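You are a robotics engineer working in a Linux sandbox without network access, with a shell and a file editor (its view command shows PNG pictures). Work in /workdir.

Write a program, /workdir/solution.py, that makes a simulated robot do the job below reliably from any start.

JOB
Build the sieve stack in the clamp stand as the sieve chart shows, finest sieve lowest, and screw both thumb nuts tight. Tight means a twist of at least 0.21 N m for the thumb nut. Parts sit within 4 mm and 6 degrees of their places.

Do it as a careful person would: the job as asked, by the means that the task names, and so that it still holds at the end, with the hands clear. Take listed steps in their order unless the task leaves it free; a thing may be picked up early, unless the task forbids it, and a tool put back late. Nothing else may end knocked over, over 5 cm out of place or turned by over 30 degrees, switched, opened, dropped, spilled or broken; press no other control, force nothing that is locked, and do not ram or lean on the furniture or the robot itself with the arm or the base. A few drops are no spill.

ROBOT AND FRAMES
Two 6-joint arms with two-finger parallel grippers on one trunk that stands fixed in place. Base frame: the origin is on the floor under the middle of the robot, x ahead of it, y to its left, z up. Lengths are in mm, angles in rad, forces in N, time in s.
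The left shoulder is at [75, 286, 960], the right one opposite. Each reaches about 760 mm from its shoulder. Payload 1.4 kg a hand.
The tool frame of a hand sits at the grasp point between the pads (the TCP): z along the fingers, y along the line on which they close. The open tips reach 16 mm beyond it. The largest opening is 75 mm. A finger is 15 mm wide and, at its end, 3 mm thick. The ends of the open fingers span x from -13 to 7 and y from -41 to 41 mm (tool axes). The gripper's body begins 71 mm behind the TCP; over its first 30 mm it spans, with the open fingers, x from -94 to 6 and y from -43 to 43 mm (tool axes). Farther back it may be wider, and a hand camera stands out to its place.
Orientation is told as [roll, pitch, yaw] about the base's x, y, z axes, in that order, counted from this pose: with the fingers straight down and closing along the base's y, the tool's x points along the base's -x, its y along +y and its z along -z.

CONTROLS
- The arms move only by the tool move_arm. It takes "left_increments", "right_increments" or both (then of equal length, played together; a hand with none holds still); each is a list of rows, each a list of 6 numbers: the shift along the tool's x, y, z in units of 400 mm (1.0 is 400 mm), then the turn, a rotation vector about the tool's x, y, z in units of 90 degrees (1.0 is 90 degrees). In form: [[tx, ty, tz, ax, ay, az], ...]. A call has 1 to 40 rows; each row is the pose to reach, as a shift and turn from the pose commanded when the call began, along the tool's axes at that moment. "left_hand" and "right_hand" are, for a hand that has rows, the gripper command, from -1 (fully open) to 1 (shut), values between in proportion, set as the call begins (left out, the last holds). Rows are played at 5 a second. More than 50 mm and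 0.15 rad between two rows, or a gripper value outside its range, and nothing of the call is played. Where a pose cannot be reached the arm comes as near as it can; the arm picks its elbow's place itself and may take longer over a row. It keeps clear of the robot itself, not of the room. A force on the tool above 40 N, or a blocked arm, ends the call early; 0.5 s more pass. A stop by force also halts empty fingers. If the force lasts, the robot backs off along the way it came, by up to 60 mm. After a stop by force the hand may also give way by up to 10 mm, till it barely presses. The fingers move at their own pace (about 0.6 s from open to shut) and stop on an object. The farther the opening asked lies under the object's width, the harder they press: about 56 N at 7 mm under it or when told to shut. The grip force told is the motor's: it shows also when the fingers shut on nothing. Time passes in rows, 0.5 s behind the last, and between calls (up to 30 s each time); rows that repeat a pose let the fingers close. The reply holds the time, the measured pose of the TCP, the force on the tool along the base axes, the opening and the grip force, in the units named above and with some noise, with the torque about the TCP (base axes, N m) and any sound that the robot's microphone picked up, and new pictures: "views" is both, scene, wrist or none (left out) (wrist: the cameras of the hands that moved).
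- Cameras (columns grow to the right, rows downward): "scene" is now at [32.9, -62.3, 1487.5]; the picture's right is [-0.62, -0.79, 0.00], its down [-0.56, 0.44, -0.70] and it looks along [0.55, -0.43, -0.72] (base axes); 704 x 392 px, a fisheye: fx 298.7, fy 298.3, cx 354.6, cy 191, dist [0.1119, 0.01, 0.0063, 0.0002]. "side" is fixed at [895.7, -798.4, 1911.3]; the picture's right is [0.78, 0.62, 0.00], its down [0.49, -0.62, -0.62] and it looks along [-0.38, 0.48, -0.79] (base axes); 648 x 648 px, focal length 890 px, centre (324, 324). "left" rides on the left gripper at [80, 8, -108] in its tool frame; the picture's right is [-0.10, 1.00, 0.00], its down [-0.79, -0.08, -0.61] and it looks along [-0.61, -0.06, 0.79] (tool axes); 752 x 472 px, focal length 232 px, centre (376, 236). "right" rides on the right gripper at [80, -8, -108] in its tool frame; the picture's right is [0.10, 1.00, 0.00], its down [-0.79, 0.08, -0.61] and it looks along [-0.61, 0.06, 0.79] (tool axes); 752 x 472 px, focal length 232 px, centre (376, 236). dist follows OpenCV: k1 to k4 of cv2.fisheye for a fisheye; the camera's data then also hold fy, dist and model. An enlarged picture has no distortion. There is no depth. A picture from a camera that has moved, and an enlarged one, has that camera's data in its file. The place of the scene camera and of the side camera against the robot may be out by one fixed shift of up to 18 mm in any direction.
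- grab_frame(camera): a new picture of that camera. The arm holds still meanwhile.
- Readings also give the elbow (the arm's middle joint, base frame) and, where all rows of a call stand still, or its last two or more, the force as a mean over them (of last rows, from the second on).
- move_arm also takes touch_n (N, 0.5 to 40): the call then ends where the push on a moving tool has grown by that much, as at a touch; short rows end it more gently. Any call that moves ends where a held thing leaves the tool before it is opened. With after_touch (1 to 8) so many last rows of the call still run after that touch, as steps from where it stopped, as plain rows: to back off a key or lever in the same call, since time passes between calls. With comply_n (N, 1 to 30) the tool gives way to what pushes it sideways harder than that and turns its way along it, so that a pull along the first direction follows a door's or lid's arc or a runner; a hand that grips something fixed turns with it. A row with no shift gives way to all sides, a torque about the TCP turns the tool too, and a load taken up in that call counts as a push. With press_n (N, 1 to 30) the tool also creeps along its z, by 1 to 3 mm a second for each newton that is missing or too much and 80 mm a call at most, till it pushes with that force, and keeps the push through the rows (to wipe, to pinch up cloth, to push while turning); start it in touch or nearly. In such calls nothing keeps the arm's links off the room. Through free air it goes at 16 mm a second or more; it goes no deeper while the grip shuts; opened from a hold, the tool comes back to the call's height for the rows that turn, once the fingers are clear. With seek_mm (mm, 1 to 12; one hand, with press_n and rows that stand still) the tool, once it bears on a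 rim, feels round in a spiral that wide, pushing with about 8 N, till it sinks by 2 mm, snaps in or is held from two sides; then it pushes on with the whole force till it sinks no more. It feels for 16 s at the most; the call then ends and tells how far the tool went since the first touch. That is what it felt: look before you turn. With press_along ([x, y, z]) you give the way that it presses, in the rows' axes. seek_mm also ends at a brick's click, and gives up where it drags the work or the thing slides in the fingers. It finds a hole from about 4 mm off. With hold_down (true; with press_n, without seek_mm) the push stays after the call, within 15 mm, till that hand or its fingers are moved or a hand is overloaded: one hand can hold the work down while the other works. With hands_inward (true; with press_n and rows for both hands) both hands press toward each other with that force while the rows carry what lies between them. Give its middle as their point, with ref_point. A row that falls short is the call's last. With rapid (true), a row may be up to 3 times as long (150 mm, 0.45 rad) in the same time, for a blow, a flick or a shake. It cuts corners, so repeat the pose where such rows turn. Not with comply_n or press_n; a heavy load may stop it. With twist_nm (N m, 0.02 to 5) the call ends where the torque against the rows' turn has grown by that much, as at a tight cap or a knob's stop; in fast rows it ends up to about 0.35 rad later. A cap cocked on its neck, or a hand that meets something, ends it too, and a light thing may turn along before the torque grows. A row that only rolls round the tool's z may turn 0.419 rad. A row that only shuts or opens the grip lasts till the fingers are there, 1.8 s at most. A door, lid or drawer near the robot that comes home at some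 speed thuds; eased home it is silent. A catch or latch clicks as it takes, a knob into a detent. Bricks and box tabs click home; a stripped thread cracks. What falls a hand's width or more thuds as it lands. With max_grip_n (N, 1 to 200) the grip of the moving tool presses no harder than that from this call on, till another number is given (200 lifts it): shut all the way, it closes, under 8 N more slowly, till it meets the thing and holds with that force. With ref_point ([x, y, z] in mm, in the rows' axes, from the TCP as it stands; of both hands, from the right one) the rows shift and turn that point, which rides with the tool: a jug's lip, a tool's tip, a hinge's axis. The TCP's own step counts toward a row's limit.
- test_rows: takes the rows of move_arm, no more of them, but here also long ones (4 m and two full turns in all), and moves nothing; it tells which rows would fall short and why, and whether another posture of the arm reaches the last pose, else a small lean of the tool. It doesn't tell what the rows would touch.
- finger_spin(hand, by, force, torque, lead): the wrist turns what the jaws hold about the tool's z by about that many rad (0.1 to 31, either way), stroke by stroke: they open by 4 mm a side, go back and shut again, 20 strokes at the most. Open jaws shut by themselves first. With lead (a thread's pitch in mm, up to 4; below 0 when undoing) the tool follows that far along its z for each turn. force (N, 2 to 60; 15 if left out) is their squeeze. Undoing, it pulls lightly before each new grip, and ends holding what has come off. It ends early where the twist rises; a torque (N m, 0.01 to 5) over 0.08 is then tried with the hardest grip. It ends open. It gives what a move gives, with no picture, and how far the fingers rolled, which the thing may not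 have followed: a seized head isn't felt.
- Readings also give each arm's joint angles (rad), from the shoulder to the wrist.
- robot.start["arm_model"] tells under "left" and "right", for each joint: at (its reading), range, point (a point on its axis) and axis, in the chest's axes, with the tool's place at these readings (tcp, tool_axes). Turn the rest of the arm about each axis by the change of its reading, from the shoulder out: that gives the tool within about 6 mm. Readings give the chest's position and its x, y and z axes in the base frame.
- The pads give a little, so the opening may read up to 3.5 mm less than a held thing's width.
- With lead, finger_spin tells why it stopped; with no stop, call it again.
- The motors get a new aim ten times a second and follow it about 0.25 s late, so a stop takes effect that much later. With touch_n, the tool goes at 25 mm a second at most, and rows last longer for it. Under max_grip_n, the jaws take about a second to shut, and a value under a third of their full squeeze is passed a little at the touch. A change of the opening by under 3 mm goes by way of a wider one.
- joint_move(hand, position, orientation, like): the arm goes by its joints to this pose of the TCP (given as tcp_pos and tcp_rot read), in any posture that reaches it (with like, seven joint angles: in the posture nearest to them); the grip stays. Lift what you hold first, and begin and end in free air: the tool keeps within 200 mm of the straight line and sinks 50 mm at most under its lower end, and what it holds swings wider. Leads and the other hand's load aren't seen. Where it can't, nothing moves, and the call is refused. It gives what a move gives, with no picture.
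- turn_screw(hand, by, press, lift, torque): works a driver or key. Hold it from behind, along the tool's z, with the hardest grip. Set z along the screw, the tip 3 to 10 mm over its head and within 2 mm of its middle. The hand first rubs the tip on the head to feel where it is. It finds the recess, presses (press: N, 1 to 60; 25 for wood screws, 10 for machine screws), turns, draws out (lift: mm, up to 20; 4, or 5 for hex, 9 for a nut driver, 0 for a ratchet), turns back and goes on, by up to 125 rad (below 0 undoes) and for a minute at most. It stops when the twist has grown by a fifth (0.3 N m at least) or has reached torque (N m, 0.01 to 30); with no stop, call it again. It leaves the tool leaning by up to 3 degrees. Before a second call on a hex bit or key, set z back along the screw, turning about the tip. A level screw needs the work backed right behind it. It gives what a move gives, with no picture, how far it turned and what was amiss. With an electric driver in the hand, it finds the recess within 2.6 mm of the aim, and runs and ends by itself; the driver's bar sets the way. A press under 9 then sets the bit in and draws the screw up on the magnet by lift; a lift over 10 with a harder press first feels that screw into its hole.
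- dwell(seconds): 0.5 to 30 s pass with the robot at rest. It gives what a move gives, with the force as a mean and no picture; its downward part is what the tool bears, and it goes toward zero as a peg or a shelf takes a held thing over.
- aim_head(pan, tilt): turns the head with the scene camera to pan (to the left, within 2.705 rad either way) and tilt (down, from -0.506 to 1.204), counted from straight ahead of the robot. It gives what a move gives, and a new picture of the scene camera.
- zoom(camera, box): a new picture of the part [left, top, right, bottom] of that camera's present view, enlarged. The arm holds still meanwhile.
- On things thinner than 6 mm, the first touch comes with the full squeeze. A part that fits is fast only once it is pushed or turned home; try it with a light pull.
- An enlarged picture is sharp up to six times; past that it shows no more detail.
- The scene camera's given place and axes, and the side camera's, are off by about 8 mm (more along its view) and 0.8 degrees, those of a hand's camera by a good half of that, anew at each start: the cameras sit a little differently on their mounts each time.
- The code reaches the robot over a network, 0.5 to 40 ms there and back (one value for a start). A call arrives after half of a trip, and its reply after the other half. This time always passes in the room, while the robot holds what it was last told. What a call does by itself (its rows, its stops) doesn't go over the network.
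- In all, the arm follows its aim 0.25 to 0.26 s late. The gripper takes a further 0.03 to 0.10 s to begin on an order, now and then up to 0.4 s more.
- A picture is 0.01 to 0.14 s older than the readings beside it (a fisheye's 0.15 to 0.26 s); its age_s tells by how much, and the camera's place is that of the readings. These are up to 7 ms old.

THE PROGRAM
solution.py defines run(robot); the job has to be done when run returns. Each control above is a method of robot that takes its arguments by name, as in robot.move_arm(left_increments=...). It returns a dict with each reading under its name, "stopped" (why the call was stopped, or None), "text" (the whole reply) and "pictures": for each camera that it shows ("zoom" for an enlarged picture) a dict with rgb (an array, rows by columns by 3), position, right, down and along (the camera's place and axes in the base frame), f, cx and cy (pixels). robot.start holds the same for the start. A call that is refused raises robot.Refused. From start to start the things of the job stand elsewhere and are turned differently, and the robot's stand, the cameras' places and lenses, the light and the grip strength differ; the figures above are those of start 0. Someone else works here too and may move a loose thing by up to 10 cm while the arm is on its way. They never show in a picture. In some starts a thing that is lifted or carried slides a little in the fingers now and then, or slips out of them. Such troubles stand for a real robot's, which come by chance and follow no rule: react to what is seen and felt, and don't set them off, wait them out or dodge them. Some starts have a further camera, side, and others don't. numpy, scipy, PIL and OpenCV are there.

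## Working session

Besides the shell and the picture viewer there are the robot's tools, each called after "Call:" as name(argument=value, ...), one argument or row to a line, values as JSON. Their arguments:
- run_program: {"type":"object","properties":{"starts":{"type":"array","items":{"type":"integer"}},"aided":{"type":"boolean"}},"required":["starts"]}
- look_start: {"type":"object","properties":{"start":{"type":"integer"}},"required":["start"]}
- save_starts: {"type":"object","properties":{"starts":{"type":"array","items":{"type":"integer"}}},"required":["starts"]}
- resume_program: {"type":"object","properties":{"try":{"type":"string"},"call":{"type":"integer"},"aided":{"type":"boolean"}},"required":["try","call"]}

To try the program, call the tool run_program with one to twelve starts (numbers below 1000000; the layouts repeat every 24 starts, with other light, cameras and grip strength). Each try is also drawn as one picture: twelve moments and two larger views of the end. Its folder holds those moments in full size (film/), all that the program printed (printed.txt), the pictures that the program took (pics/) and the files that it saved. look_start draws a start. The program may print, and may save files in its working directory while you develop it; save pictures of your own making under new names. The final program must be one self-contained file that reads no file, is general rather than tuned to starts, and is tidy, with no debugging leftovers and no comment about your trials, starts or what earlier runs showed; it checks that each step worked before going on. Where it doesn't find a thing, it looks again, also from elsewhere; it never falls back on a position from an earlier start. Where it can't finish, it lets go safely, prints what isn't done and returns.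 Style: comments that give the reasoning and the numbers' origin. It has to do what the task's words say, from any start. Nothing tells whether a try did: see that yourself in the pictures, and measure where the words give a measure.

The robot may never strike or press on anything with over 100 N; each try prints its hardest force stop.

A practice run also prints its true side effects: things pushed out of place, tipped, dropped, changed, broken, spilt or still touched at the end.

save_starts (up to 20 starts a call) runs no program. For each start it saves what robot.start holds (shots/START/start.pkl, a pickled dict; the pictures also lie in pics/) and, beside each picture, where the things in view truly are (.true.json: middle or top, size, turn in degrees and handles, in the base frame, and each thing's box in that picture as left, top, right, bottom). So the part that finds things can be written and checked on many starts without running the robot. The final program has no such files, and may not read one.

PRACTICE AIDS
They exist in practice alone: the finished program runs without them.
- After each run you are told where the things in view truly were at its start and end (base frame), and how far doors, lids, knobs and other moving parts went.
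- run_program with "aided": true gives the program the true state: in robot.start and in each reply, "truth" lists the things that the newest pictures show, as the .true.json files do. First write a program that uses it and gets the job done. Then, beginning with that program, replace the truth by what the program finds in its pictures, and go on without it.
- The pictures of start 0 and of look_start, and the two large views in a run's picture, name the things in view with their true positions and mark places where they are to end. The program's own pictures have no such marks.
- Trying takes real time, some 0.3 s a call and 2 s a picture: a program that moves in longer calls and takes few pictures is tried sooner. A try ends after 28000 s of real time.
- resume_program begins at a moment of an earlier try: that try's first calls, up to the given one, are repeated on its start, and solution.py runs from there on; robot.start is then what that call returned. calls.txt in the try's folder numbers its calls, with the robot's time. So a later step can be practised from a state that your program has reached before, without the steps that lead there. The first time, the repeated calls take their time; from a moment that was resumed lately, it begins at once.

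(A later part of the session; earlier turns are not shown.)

```bash
cd /workdir && ls && ls src dev && wc -l src/*.py
```

```text
dev
mont.py
pics
runs
shots
solution.py
src
start0
dev:
e1.py
e2.py
e3.py
e4.py
e5.py
e6.py
e7.py
e8.py
e9.py
hz.py
kin.py
lay.py
notes.py
pnp.py
prof.py
sheet.py
tsurvey.py
util.py
v.py
xbase.py

src:
a_base.py
b_shapes.py
c_vision.py
d_survey.py
e_arm.py
   82 src/a_base.py
  194 src/b_shapes.py
  176 src/c_vision.py
  125 src/d_survey.py
  249 src/e_arm.py
  826 total
```

```bash
cd /workdir && cat src/a_base.py src/b_shapes.py
```

```text
"""Build the sieve stack in the clamp stand and tighten both thumb nuts.

The head camera finds the parts. Every grip and every fit is then guided by the
camera of the working hand, since the arm's readings are further off (some mm,
2 to 6 degrees) than the fits allow (1.5 to 2.5 mm). Lengths are in mm, angles
in rad, and a pose is a pair (position, axes as the columns of a matrix).
"""
import functools
import itertools

import cv2
import numpy as np
from scipy.optimize import linear_sum_assignment
from scipy.spatial import ConvexHull
from scipy.spatial.transform import Rotation

DEG = np.pi / 180
X, Y, Z = np.eye(3)
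LEVEL = np.eye(3)
FINGERS_DOWN = np.diag([-1.0, 1.0, -1.0])


class Trouble(Exception):
    """A step did not work; the text says what was seen or felt."""


def turn(vector):
    return Rotation.from_rotvec(vector).as_matrix()


def turn_vector(axes):
    return Rotation.from_matrix(axes).as_rotvec()


def turn_onto(a, b):
    """The smallest rotation that takes the unit vector a onto b."""
    axis = np.cross(a, b)
    return turn(unit(axis) * np.arctan2(norm(axis), a @ b))


def norm(v):
    return np.linalg.norm(v, axis=-1)


def unit(v):
    return v / (norm(v)[..., None] + 1e-12)


def flat(v):
    return v * (1, 1, 0)


def bearing(v):
    return np.arctan2(v[1], v[0])


def ahead(yaw):
    return np.array([np.cos(yaw), np.sin(yaw), 0.0])


def wrap(angle, period=2 * np.pi):
    return (angle + period / 2) % period - period / 2


def lean(axes):
    return np.arccos(np.clip(axes[2, 2], -1, 1))


def compose(a, b):
    """Pose b, given in the frame of pose a, in the frame that a is given in."""
    return a[0] + a[1] @ b[0], a[1] @ b[1]


def inverse(pose):
    return -pose[1].T @ pose[0], pose[1].T


def hand_axes(yaw, tilt):
    """Tool axes with the fingers leaning by tilt from straight down toward yaw."""
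    return turn(Z * yaw) @ turn(-Y * tilt) @ FINGERS_DOWN


# ---------------------------------------------------------------------------
# Shapes: each body tells which edges it shows to an eye, and what it hides.
# ---------------------------------------------------------------------------

class Turned:
    """A body of revolution. The profile (r, z) runs up the outside and back
    down the inside; creases numbers the corners that show even face on."""

    def __init__(self, profile, creases=(), at=(0, 0, 0)):
        self.start = np.array(profile, float)
        self.end = np.roll(self.start, -1, 0)
        self.normal = unit((self.end - self.start)[:, ::-1] * (1, -1))
        self.creases = creases
        self.at = np.array(at, float)

    def edges(self, eye, step):
        eye = eye - self.at
        reach, facing = norm(eye[:2]) + 1e-9, bearing(eye)
        for i, (r, z) in enumerate(self.start):
            before, after = self.normal[i - 1], self.normal[i]
            if r > 0:
                angle = np.arange(0, 2 * np.pi, step / r)
                view = np.c_[reach * np.cos(angle - facing) - r, np.full(len(angle), eye[2] - z)]
                fronts = (view @ before > 0).astype(int) + (view @ after > 0)
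                convex = before[0] * after[1] > before[1] * after[0]
                angle = angle[(fronts == 1) & convex | (fronts == 2) & (i in self.creases)]
                out = np.c_[np.cos(angle), np.sin(angle), 0 * angle]
                yield self.at + r * out + z * Z, np.cross(Z, out)
            # A wall's outline runs where the view grazes it.
            length = norm(self.end[i] - self.start[i])
            if after[0] > 0.5 and length > 2:
                cosine = (r - after[1] / after[0] * (eye[2] - z)) / reach
                for side in (-1, 1) if abs(cosine) < 1 else ():
                    out = ahead(facing + side * np.arccos(cosine))
                    along = after[0] * Z - after[1] * out
                    yield line_points(self.at + r * out + z * Z, along, length, step)

    def hides(self, points, eye):
        ray = unit(eye - points)[:, None]
        p = (points - self.at)[:, None]
        (r0, z0), (r1, z1) = self.start.T, self.end.T
        level = z0 == z1
        slope = (r1 - r0) / np.where(level, 1, z1 - z0)
        # Hits within 1.5 mm are the edge's own surface.
        near, far = 1.5, norm(eye - points)[:, None]
        with np.errstate(all="ignore"):
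            t = (z0 - p[..., 2]) / ray[..., 2]
            r = norm(p[..., :2] + t[..., None] * ray[..., :2])
            hit = level & (t > near) & (t < far) & ((r - r0) * (r - r1) < 0)
            radius, growth = r0 + slope * (p[..., 2] - z0), slope * ray[..., 2]
            a = (ray[..., :2] ** 2).sum(-1) - growth ** 2
            b = (ray[..., :2] * p[..., :2]).sum(-1) - radius * growth
            root = np.sqrt(b * b - a * ((p[..., :2] ** 2).sum(-1) - radius ** 2))
            for t in ((root - b) / a, (-root - b) / a):
                z = p[..., 2] + t * ray[..., 2]
                hit |= ~level & (t > near) & (t < far) & ((z - z0) * (z - z1) < 0)
        return hit.any(1)


class Hull:
    """A convex body that only hides things."""

    def __init__(self, corners):
        self.planes = ConvexHull(corners).equations

    def edges(self, eye, step):
        return ()

    def hides(self, points, eye):
        depth = points @ self.planes[:, :3].T + self.planes[:, 3]
        rate = unit(eye - points) @ self.planes[:, :3].T + 1e-12
        t = -depth / rate
        enter = np.where(rate < 0, t, 1.5).max(1)
        return np.where(rate > 0, t, 1e9).min(1) > enter + 0.1


class Block(Hull):
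    """A box standing on z = foot, with upright bores given as (x, radius)."""

    def __init__(self, size, bores=(), foot=0.0):
        self.half = np.array(size) / 2
        self.middle = (self.half + foot) * Z
        self.bores = bores
        super().__init__([self.middle + self.half * s for s in itertools.product((-1, 1), repeat=3)])

    def edges(self, eye, step):
        eye = eye - self.middle
        for k, s, t in itertools.product(range(3), (-1, 1), (-1, 1)):
            i, j = (k + 1) % 3, (k + 2) % 3
            if s * eye[i] > self.half[i] or t * eye[j] > self.half[j]:
                corner = self.middle + self.half * (s * LEVEL[i] + t * LEVEL[j] - LEVEL[k])
                yield line_points(corner, LEVEL[k], 2 * self.half[k], step)
        for x, r in self.bores if abs(eye[2]) > self.half[2] else ():
            angle = np.arange(0, 2 * np.pi, step / r / 2)
            out = np.c_[np.cos(angle), np.sin(angle), 0 * angle]
            yield self.middle + x * X + np.sign(eye[2]) * self.half * Z + r * out, np.cross(Z, out)


class Wire:
    """A fixed outline, for a body that is always seen from the same side."""

    def __init__(self, corners):
        self.corners = np.array(corners, float)

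    def edges(self, eye, step):
        return [line_points(a, unit(b - a), norm(b - a), step) for a, b in itertools.pairwise(self.corners)]

    def hides(self, points, eye):
        return np.zeros(len(points), bool)


def line_points(start, along, length, step):
    n = max(1, round(length / step))
    return start + np.outer((np.arange(n) + 0.5) * length / n, along), np.tile(along, (n, 1))


class Shape:
    """Bodies that move as one. step is the spacing of the edge samples, and posts
    are upright cylinders (x, y, radius, height) that cover it, to keep clear of."""

    def __init__(self, bodies, step, posts=()):
        self.bodies, self.step, self.posts = bodies, step, posts

    def hides(self, pose, points, eye):
        points, eye = (points - pose[0]) @ pose[1], (eye - pose[0]) @ pose[1]
        return np.any([body.hides(points, eye) for body in self.bodies], 0)

    def edges(self, pose, eye, others=()):
        """Points and tangents, in the shape's frame, of the edges that the eye
        sees past the shape itself and past others, a list of (shape, pose)."""
        found = [e for body in self.bodies for e in body.edges((eye - pose[0]) @ pose[1], self.step)]
        points, tangents = (np.concatenate(part) for part in zip(*found))
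        for shape, where in [(self, pose), *others]:
            seen = ~shape.hides(where, pose[0] + points @ pose[1].T, eye)
            points, tangents = points[seen], tangents[seen]
        return points, tangents


# The parts' sizes, as measured on the parts. Each frame sits under the middle
# of its part; the bar's and the stand's x runs through both holes or rods.
ROD_X, ROD_TOP, PLATE_TOP = 58.0, 246.0, 14.0
SPIGOT = 6.0  # how deep a sieve or the lid sits in the sieve below
PITCH = 30.0 - SPIGOT
LID_SEAT = PLATE_TOP + 7 * PITCH
BAR_SEAT = LID_SEAT + 22
SLEEVE_SEAT = BAR_SEAT + 12
NUT_SEAT = SLEEVE_SEAT + 16
THREAD_START = ROD_TOP - 7  # a nut slides on this far before its thread takes


def sieve_body(z=0.0):
    return Turned([(0, 0), (23.7, 0), (25.8, 2.2), (25.8, 6), (28, 6), (29, 6.7), (29, 7.9), (27.4, 9.1),
                   (27.4, 10.4), (27.4, 26.3), (29, 28.2), (29, 29), (28.4, 30), (27.2, 30), (26.5, 29.3),
                   (26.5, 7), (0, 7)], (8, 9, 14), z * Z)


def lid_body(z=0.0):
    return Turned([(0, 0), (24, 0), (25.8, 2.2), (25.8, 6), (29, 6), (29, 8), (12, 8), (12, 21.2),
                   (11.2, 22), (0, 22)], (5, 6, 7), z * Z)


def bar_body(z=0.0):
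    return Block((144, 24, 12), [(-ROD_X, 5.15), (ROD_X, 5.15)], z)


def rod_body(x, foot=PLATE_TOP):
    return Turned([(0, foot), (4, foot), (4, 218), (3.7, 218), (3.7, 245), (2.7, ROD_TOP), (0, ROD_TOP)],
                  (2,), x * X)


PLATE = [Block((149.5, 75, 12), foot=2), Turned([(26.8, 14), (30.5, 14), (30.5, 19), (26.8, 19)], range(4))]
RODS = [rod_body(-ROD_X), rod_body(ROD_X)]
STAND = Shape(PLATE + RODS, 2.5, [(x, y, 29, 19) for x in (-52, 0, 52) for y in (-15, 15)]
              + [(x, 0, 4, ROD_TOP) for x in (-ROD_X, ROD_X)])
SIEVE = Shape([sieve_body()], 1.5, [(0, 0, 29, 30)])
LID = Shape([lid_body()], 1.2, [(0, 0, 29, 8), (0, 0, 12, 22)])
BAR = Shape([bar_body()], 2.0, [(x, 0, 15, 12) for x in range(-60, 61, 20)])
SLEEVE = Shape([Turned([(5, 0), (9.5, 0), (10, 0.5), (10, 15.5), (9.5, 16), (5, 16)], (3, 5))],
               0.6, [(0, 0, 10, 16)])
NUT = Shape([Turned([(4.2, 0), (7.5, 0), (8, 0.5), (8, 5), (13, 5), (14, 6), (14, 14), (13, 15), (4.2, 15)],
                    (6, 8))], 0.7, [(0, 0, 14, 15)])

# A finger in the tool frame: corners (x, z) of its wedge, and its thickness at each.
FINGER = [(7, 16, 2.5), (-4.5, 16, 2.5), (-55, -45, 20), (-92, -55, 24), (-92, -65, 26), (7, -65, 26)]
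# The outline that the fully open fingers show to their own camera.
FINGERTIPS = Shape([Wire(np.array([(7, 44.9, -12), (7, 43, -1.6), (7, 40, 15), (7, 37.5, 16), (-4.5, 37.5, 16),
                                   (-18, 37.5, 0.9)]) * (1, side, 1)) for side in (-1, 1)], 0.5)


def fingers(gap):
    return Shape([Hull([(x, side * (gap / 2 + k * thick), z) for x, z, thick in FINGER for k in (0, 1)])
                  for side in (-1, 1)], 1.0)
```

```bash
cd /workdir && cat src/c_vision.py src/d_survey.py
```

```text
# ---------------------------------------------------------------------------
# Seeing: lay a shape's edges onto the edges in a picture.
# ---------------------------------------------------------------------------

DIRECTIONS = 12  # edge directions that the coarse search tells apart


class View:
    """A picture and its pinhole camera; axes holds right, down and along as columns."""

    def __init__(self, rgb, eye, axes, f, centre):
        self.rgb, self.eye, self.axes, self.f, self.centre = rgb, eye, axes, f, np.array(centre, float)
        self.smooth = cv2.GaussianBlur(rgb.astype(np.float32), (0, 0), 0.8)

    @classmethod
    def of(cls, picture, change=(np.zeros(3), LEVEL)):
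        axes = turn(turn_vector(np.c_[picture["right"], picture["down"], picture["along"]].astype(float)))
        eye, axes = compose(change, (np.array(picture["position"], float), axes))
        return cls(np.asarray(picture["rgb"]), eye, axes, picture["f"], (picture["cx"], picture["cy"]))

    def pixels(self, points):
        local = (points - self.eye) @ self.axes
        return self.centre - 0.5 + self.f * local[..., :2] / np.maximum(local[..., 2:], 1.0)

    def shows(self, pixels, border=0):
        return ((pixels >= border) & (pixels <= np.array(self.rgb.shape[1::-1]) - 1 - border)).all(-1)

    def colours(self, pixels):
        grid = pixels.reshape(len(pixels), -1, 2).astype(np.float32)
        found = cv2.remap(self.smooth, grid, None, cv2.INTER_LINEAR, borderMode=cv2.BORDER_REPLICATE)
        return found.reshape(*pixels.shape[:-1], 3)

    def outline(self, pose, points, tangents):
        """Where edge points appear, and the edges' normals there."""
        world = pose[0] + points @ pose[1].T
        pixels = self.pixels(world)
        along = unit(self.pixels(world + 0.1 * tangents @ pose[1].T) - pixels)
        return pixels, along[:, ::-1] * (1, -1)

    def edge_maps(self, scale):
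        """For each direction, a shrunken map of how clearly an edge runs that way."""
        small = cv2.resize(self.smooth, None, fx=scale, fy=scale, interpolation=cv2.INTER_AREA)
        small = np.log(small + 20)  # so that edges in the shade count too
        gx, gy = (cv2.Sobel(small, cv2.CV_32F, i, 1 - i, scale=1 / 8) for i in (1, 0))
        xx, xy, yy = (gx * gx).sum(-1), (gx * gy).sum(-1), (gy * gy).sum(-1)
        slopes = [np.sqrt(np.abs(c * c * xx + 2 * c * s * xy + s * s * yy))
                  for c, s, _ in np.float32([ahead(k * np.pi / DIRECTIONS) for k in range(DIRECTIONS)])]
        maps = []
        for k, across in enumerate(slopes):
            clear = np.maximum(across - 1.5 * slopes[k - DIRECTIONS // 2], 0) / (across + 0.08)
            maps.append(cv2.GaussianBlur(clear, (0, 0), 0.7))
        return maps

    def edge_peaks(self, pixels, normals, span):
        """Offsets and clearness (0 to 1) of all edges within span pixels along each normal."""
        offsets = np.arange(-span - 2, span + 3)
        line = pixels[:, None] + offsets[:, None] * normals[:, None]
        sideways = (normals[:, ::-1] * (1, -1))[:, None]
        profile = sum(self.colours(line + k * sideways) for k in (-1.5, 0, 1.5)) / 3
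        slope = norm(profile[:, 2:] - profile[:, :-2]) / 2
        before, here, after = slope[:, :-2], slope[:, 1:-1], slope[:, 2:]
        peak = (here >= before) & (here > after)
        exact = offsets[2:-2] + peak * (after - before) / np.maximum(4 * here - 2 * before - 2 * after, 1e-6)
        contrast = (here / (profile[:, 2:-2].mean(-1) + 25)) ** 2
        return exact, peak * contrast / (contrast + 0.06 ** 2)


def slide_scores(maps, pixels, normals, span):
    """The mean edge clearness under an outline, for every shift of it up to span (x, y)."""
    height, width = maps[0].shape
    total = np.zeros((2 * span[1] + 1, 2 * span[0] + 1), np.float32)
    bins = np.round(bearing(normals.T) * DIRECTIONS / np.pi).astype(int) % DIRECTIONS
    for (u, v), k in zip((np.round(pixels).astype(int) - span).tolist(), bins.tolist()):
        u0, v0, u1, v1 = max(u, 0), max(v, 0), min(u + total.shape[1], width), min(v + total.shape[0], height)
        if u0 < u1 and v0 < v1:
            total[v0 - v:v1 - v, u0 - u:u1 - u] += maps[k][v0:v1, u0:u1]
    return total / max(len(pixels), 1)


def peaks(scores, count, apart):
    """The best local maxima of a map, as (score, (x, y))."""
    v, u = np.nonzero(scores >= np.maximum(cv2.dilate(scores, np.ones((2 * apart + 1,) * 2)), 1e-3))
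    return [(scores[v[i], u[i]], np.array([u[i], v[i]])) for i in np.argsort(-scores[v, u])[:count]]


class Fit:
    """A pose found in pictures. support is the share of the outline that lies on edges."""

    def __init__(self, pose, support):
        self.pose, self.support = pose, support


def refine(views, shape, pose, guess, spread, others=(), start=1.2):
    """Pull the outline onto the edges near it, from start mm away down to a pixel.
    spread (x, y, z, and turns about them) is how far the truth may lie from guess."""
    support = 0.0
    for stage, width in enumerate(start * np.array([1, 1, 0.7, 0.5, 0.35, 0.25, 0.15, 0.1])):
        if stage in (0, 3):
            outlines = [shape.edges(pose, view.eye, others) for view in views]
            shown = [points[view.shows(view.pixels(pose[0] + points @ pose[1].T))]
                     for view, (points, _) in zip(views, outlines)]
            if sum(map(len, shown)) < 15:
                return Fit(pose, 0.0)
            pivot = np.concatenate(shown).mean(0)
        middle = pose[0] + pose[1] @ pivot
        prior = 1 / np.square(spread)
        matrix = np.diag(prior)
        pull = prior * np.r_[guess[0] + guess[1] @ pivot - middle, turn_vector(guess[1] @ pose[1].T)]
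        matches = []
        for view, (points, tangents) in zip(views, outlines):
            pixels, normals = view.outline(pose, points, tangents)
            inside = view.shows(pixels, 4)
            if not inside.any():
                continue
            pixels, normals, world = pixels[inside], normals[inside], pose[0] + points[inside] @ pose[1].T
            sigma = max(width * view.f / norm(middle - view.eye), 0.9)
            offsets, clearness = view.edge_peaks(pixels, normals, int(2.5 * sigma) + 1)
            share = clearness * np.exp(-0.5 * (offsets / sigma) ** 2)
            matches.append(share.max(1))
            miss = (share * offsets).sum(1) / (share.sum(1) + 1e-9)
            # Neighbouring samples err together, so each counts as good to 2 px only.
            weight = share.max(1) / max(2.0, sigma) ** 2
            moves = [*LEVEL, *(np.cross(axis, world - middle) for axis in LEVEL)]
            rates = np.stack([((view.pixels(world + 1e-3 * m) - pixels) * normals).sum(1) / 1e-3 for m in moves], 1)
            matrix += rates.T @ (rates * weight[:, None])
            pull += rates.T @ (miss * weight)
        step = np.linalg.solve(matrix, pull)
        axes = turn(step[3:]) @ pose[1]
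        pose = middle + step[:3] - axes @ pivot, axes
        support = np.concatenate(matches).mean() if matches else 0.0
    return Fit(pose, support)


def locate(views, shape, guess, reach, tilt=2 * DEG, yaw=0.0, others=(), grain=0.8):
    """Find a shape that lies within reach mm, tilt and yaw of guess. The first view is
    searched in steps of grain mm; the best places are then refined in all views."""
    view = views[0]
    points, tangents = shape.edges(guess, view.eye, others)
    inside = view.shows(view.pixels(guess[0] + points @ guess[1].T))
    if inside.sum() < 15:
        return Fit(guess, 0.0)
    every = max(1, inside.sum() // 130)
    points, tangents = points[inside][::every], tangents[inside][::every]
    pivot = points.mean(0)
    size = np.percentile(norm(points - pivot), 90)
    sight = guess[0] + guess[1] @ pivot - view.eye
    scale = min(1.0, norm(sight) / view.f / grain)
    maps = view.edge_maps(scale)
    span = np.full(2, int(reach * scale * view.f / (sight @ view.axes[:, 2])) + 1)

    def steps(limit, step):
        n = int(limit / step + 0.5)
        return np.arange(-n, n + 1) * step

    # The steps in depth and angle shift the outline's far points by 1.2 and 2 grains.
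    found = []
    angle = 2 * grain / size
    for depth, *angles in itertools.product(steps(reach, 1.2 * grain * norm(sight) / size),
                                            steps(tilt, angle), steps(tilt, angle), steps(yaw, angle)):
        axes, ray = turn(angles) @ guess[1], sight + depth * unit(sight)
        pixels, normals = view.outline((view.eye + ray - axes @ pivot, axes), points, tangents)
        for score, at in peaks(slide_scores(maps, (pixels + 0.5) * scale - 0.5, normals, span), 2, 2):
            shift = view.axes[:, :2] @ (at - span) / scale / view.f * (ray @ view.axes[:, 2])
            found.append((score, view.eye + ray + shift, axes))
    found.sort(key=lambda f: -f[0])
    spread = np.r_[[reach / 2] * 3, tilt / 2, tilt / 2, yaw / 2] + 1e-4
    tried, fits = [], []
    for score, middle, axes in found:
        if len(fits) == 4 or score < 0.75 * found[0][0]:
            break
        if all(norm(middle - other) > 3 * grain for other in tried):
            tried.append(middle)
            fits.append(refine(views, shape, (middle - axes @ pivot, axes), guess, spread, others, 1.3 * grain))
    return max(fits, key=lambda fit: fit.support, default=Fit(guess, 0.0))


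# ---------------------------------------------------------------------------
# Finding the parts with the head camera.
# ---------------------------------------------------------------------------

BENCH_AREA = (240, 720, -620, 420)  # x and y limits: what the arms can reach of a bench ahead
BENCH_HEIGHTS = np.arange(690, 871, 15)  # 15 changes a rim's size in the picture by 2 %

# The chart's order from the bottom up, and the colour of each label band in the shade.
BANDS = {"pan": (10, 8, 6), "0.125 mm sieve": (74, 63, 48), "0.25 mm sieve": (37, 18, 54),
         "0.5 mm sieve": (12, 16, 27), "1 mm sieve": (18, 27, 11), "2 mm sieve": (110, 84, 10),
         "4 mm sieve": (50, 10, 6)}

# For each shape: its name, how many there are, the height of the face by which
# it is spotted from above, and the turn after which it looks the same again.
KINDS = {SIEVE: ("sieve", 7, 29, 0), STAND: ("stand", 1, 16, np.pi), BAR: ("bar", 1, 12, np.pi),
         LID: ("lid", 1, 8, 0), NUT: ("nut", 2, 15, 0), SLEEVE: ("sleeve", 2, 16, 0)}


class Part:
    def __init__(self, name, shape, pose):
        self.name, self.shape, self.pose = name, shape, pose


def fisheye_pixel(picture, point):
    x, y, z = ((point - picture["position"]) @ picture[k] for k in ("right", "down", "along"))
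    angle = np.arctan2(np.hypot(x, y), z)
    angle *= 1 + sum(k * angle ** (2 * i + 2) for i, k in enumerate(picture["dist"]))
    return np.array([picture["cx"], picture["cy"]]) + picture["f"] * angle * unit(np.array([x, y]))


def plan_view(tiles, height):
    """Join pictures from one eye into one that looks straight down, at 1.6 px a mm
    on the given level. In it every level circle is a true circle."""
    k, eye, (x0, x1, y0, y1) = 1.6, tiles[0].eye, BENCH_AREA
    size = int(k * (y1 - y0)), int(k * (x1 - x0))
    u, v = np.meshgrid(np.linspace(0, size[0], 3), np.linspace(0, size[1], 3))
    marks = np.stack([x1 - (v + 0.5) / k, y1 - (u + 0.5) / k, 0 * u + height], -1).reshape(-1, 3)
    total = 0
    for tile in tiles:
        rows, columns = (np.minimum(np.arange(n), np.arange(n)[::-1]) for n in tile.rgb.shape[:2])
        fade = np.minimum(np.minimum.outer(rows, columns), 60).astype(np.float32)[..., None]
        warp = cv2.findHomography(tile.pixels(marks), np.c_[u.ravel(), v.ravel()])[0]
        total = total + cv2.warpPerspective(np.dstack([tile.rgb * fade, fade]), warp, size)
    return View(total[..., :3] / (total[..., 3:] + 1e-6), eye, np.c_[-Y, -X, -Z],
                k * (eye[2] - height), (k * (y1 - eye[1]), k * (x1 - eye[0])))


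def spot(view, maps, scale, shape, bench, count):
    """Likely poses of a shape on the bench, best first, by its face seen from above."""
    _, _, face, period = KINDS[shape]
    points, tangents = shape.edges((np.zeros(3), LEVEL), 1e4 * Z)
    on_face = np.abs(points[:, 2] - face) < 2.1
    middle = np.array([np.mean(BENCH_AREA[:2]), np.mean(BENCH_AREA[2:]), bench])
    span = np.array(maps[0].shape[::-1]) // 2
    mm = (view.eye[2] - bench - face) / view.f / scale
    found = []
    for yaw in np.arange(0, period + 1e-6, 2 * DEG):
        pixels, normals = view.outline((middle, turn(Z * yaw)), points[on_face][::2], tangents[on_face][::2])
        for score, at in peaks(slide_scores(maps, (pixels + 0.5) * scale - 0.5, normals, span), count, 5):
            found.append((score, (middle + view.axes[:, :2] @ (at - span) * mm, turn(Z * yaw))))
    return sorted(found, key=lambda f: -f[0])[:count]


def wall_colours(view, shape, pose, radius, heights):
    """Colours of a round part's near wall at this radius and these heights."""
    facing = bearing((view.eye - pose[0]) @ pose[1])
    points = pose[0] + np.array([radius * ahead(facing + a) + z * Z
                                 for a in np.linspace(-1, 1, 31) for z in heights]) @ pose[1].T
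    pixels = view.pixels(points)
    pixels = pixels[~shape.hides(pose, points, view.eye) & view.shows(pixels)]
    return view.colours(pixels) if len(pixels) else np.full((1, 3), 128.0)


def band_colours(view, pose):
    return wall_colours(view, SIEVE, pose, 27.4, (13.5, 15, 17, 19, 21, 22.5))


def band_mismatch(view, pose):
    """How unlike each of the chart's colours a band is. Hue counts more than
    brightness, and only the best quarter counts, as lettering covers much of it."""
    apart = np.log(band_colours(view, pose) + 12)[:, None] - np.log(np.array(list(BANDS.values())) + 12)
    brighter = apart.mean(-1)
    return np.percentile(np.hypot(norm(apart - brighter[..., None]), 0.45 * brighter), 25, axis=0)


def colour_suits(view, shape, pose):
    """Lid and nuts are brass, with far less blue than the bench; sleeves are black."""
    if shape is SLEEVE:
        return np.median(wall_colours(view, shape, pose, 10, (5, 8, 11))) < 70
    if shape in (LID, NUT):
        wall = (12, (12, 15, 18)) if shape is LID else (14, (8, 10, 12))
        red, _, blue = np.median(wall_colours(view, shape, pose, *wall), 0)
        return blue < 0.42 * red
    return True


def find_parts(tiles, bench=None):
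    """All parts that stand upright on the bench, and the bench's height."""
    view, scale = plan_view(tiles, bench or BENCH_HEIGHTS.mean()), 0.55
    maps = view.edge_maps(scale)
    if bench is None:
        # The rims' known size tells how far away the bench is.
        rims = max((spot(view, maps, scale, SIEVE, height, 5) for height in BENCH_HEIGHTS),
                   key=lambda rims: sum(score for score, _ in rims))
        bench = np.median([refine([view], SIEVE, pose, pose, (20, 20, 20, 1e-4, 1e-4, 1e-4)).pose[0][2]
                           for _, pose in rims])
    parts = []
    for shape, (name, count, _, period) in KINDS.items():
        spread = (3, 3, 0.1, 1e-4, 1e-4, 1e-4 + 0.01 * period)
        fits = [refine([view], shape, pose, pose, spread) for _, pose in
                spot(view, maps, scale, shape, bench, 5 if period else count + 16)]
        if DEBUG: print(name, [(round(f.support, 2), int(colour_suits(view, shape, f.pose))) for f in sorted(fits, key=lambda fit: -fit.support)][:count + 3])
        for fit in sorted(fits, key=lambda fit: -fit.support):
            free = all(norm(fit.pose[0] - p.pose[0]) > (18 if p.shape in (NUT, SLEEVE, BAR) else 36) for p in parts)
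            if (free and fit.support > (0.42 if period else 0.51) and colour_suits(view, shape, fit.pose)
                    and sum(p.shape is shape for p in parts) < count):
                parts.append(Part(name, shape, fit.pose))
    sieves = [p for p in parts if p.shape is SIEVE]
    mismatch = np.reshape([band_mismatch(view, p.pose) for p in sieves], (-1, len(BANDS)))
    for i, j in zip(*linear_sum_assignment(mismatch)):
        sieves[i].name = list(BANDS)[j]
    return parts, bench


DEBUG = False
```

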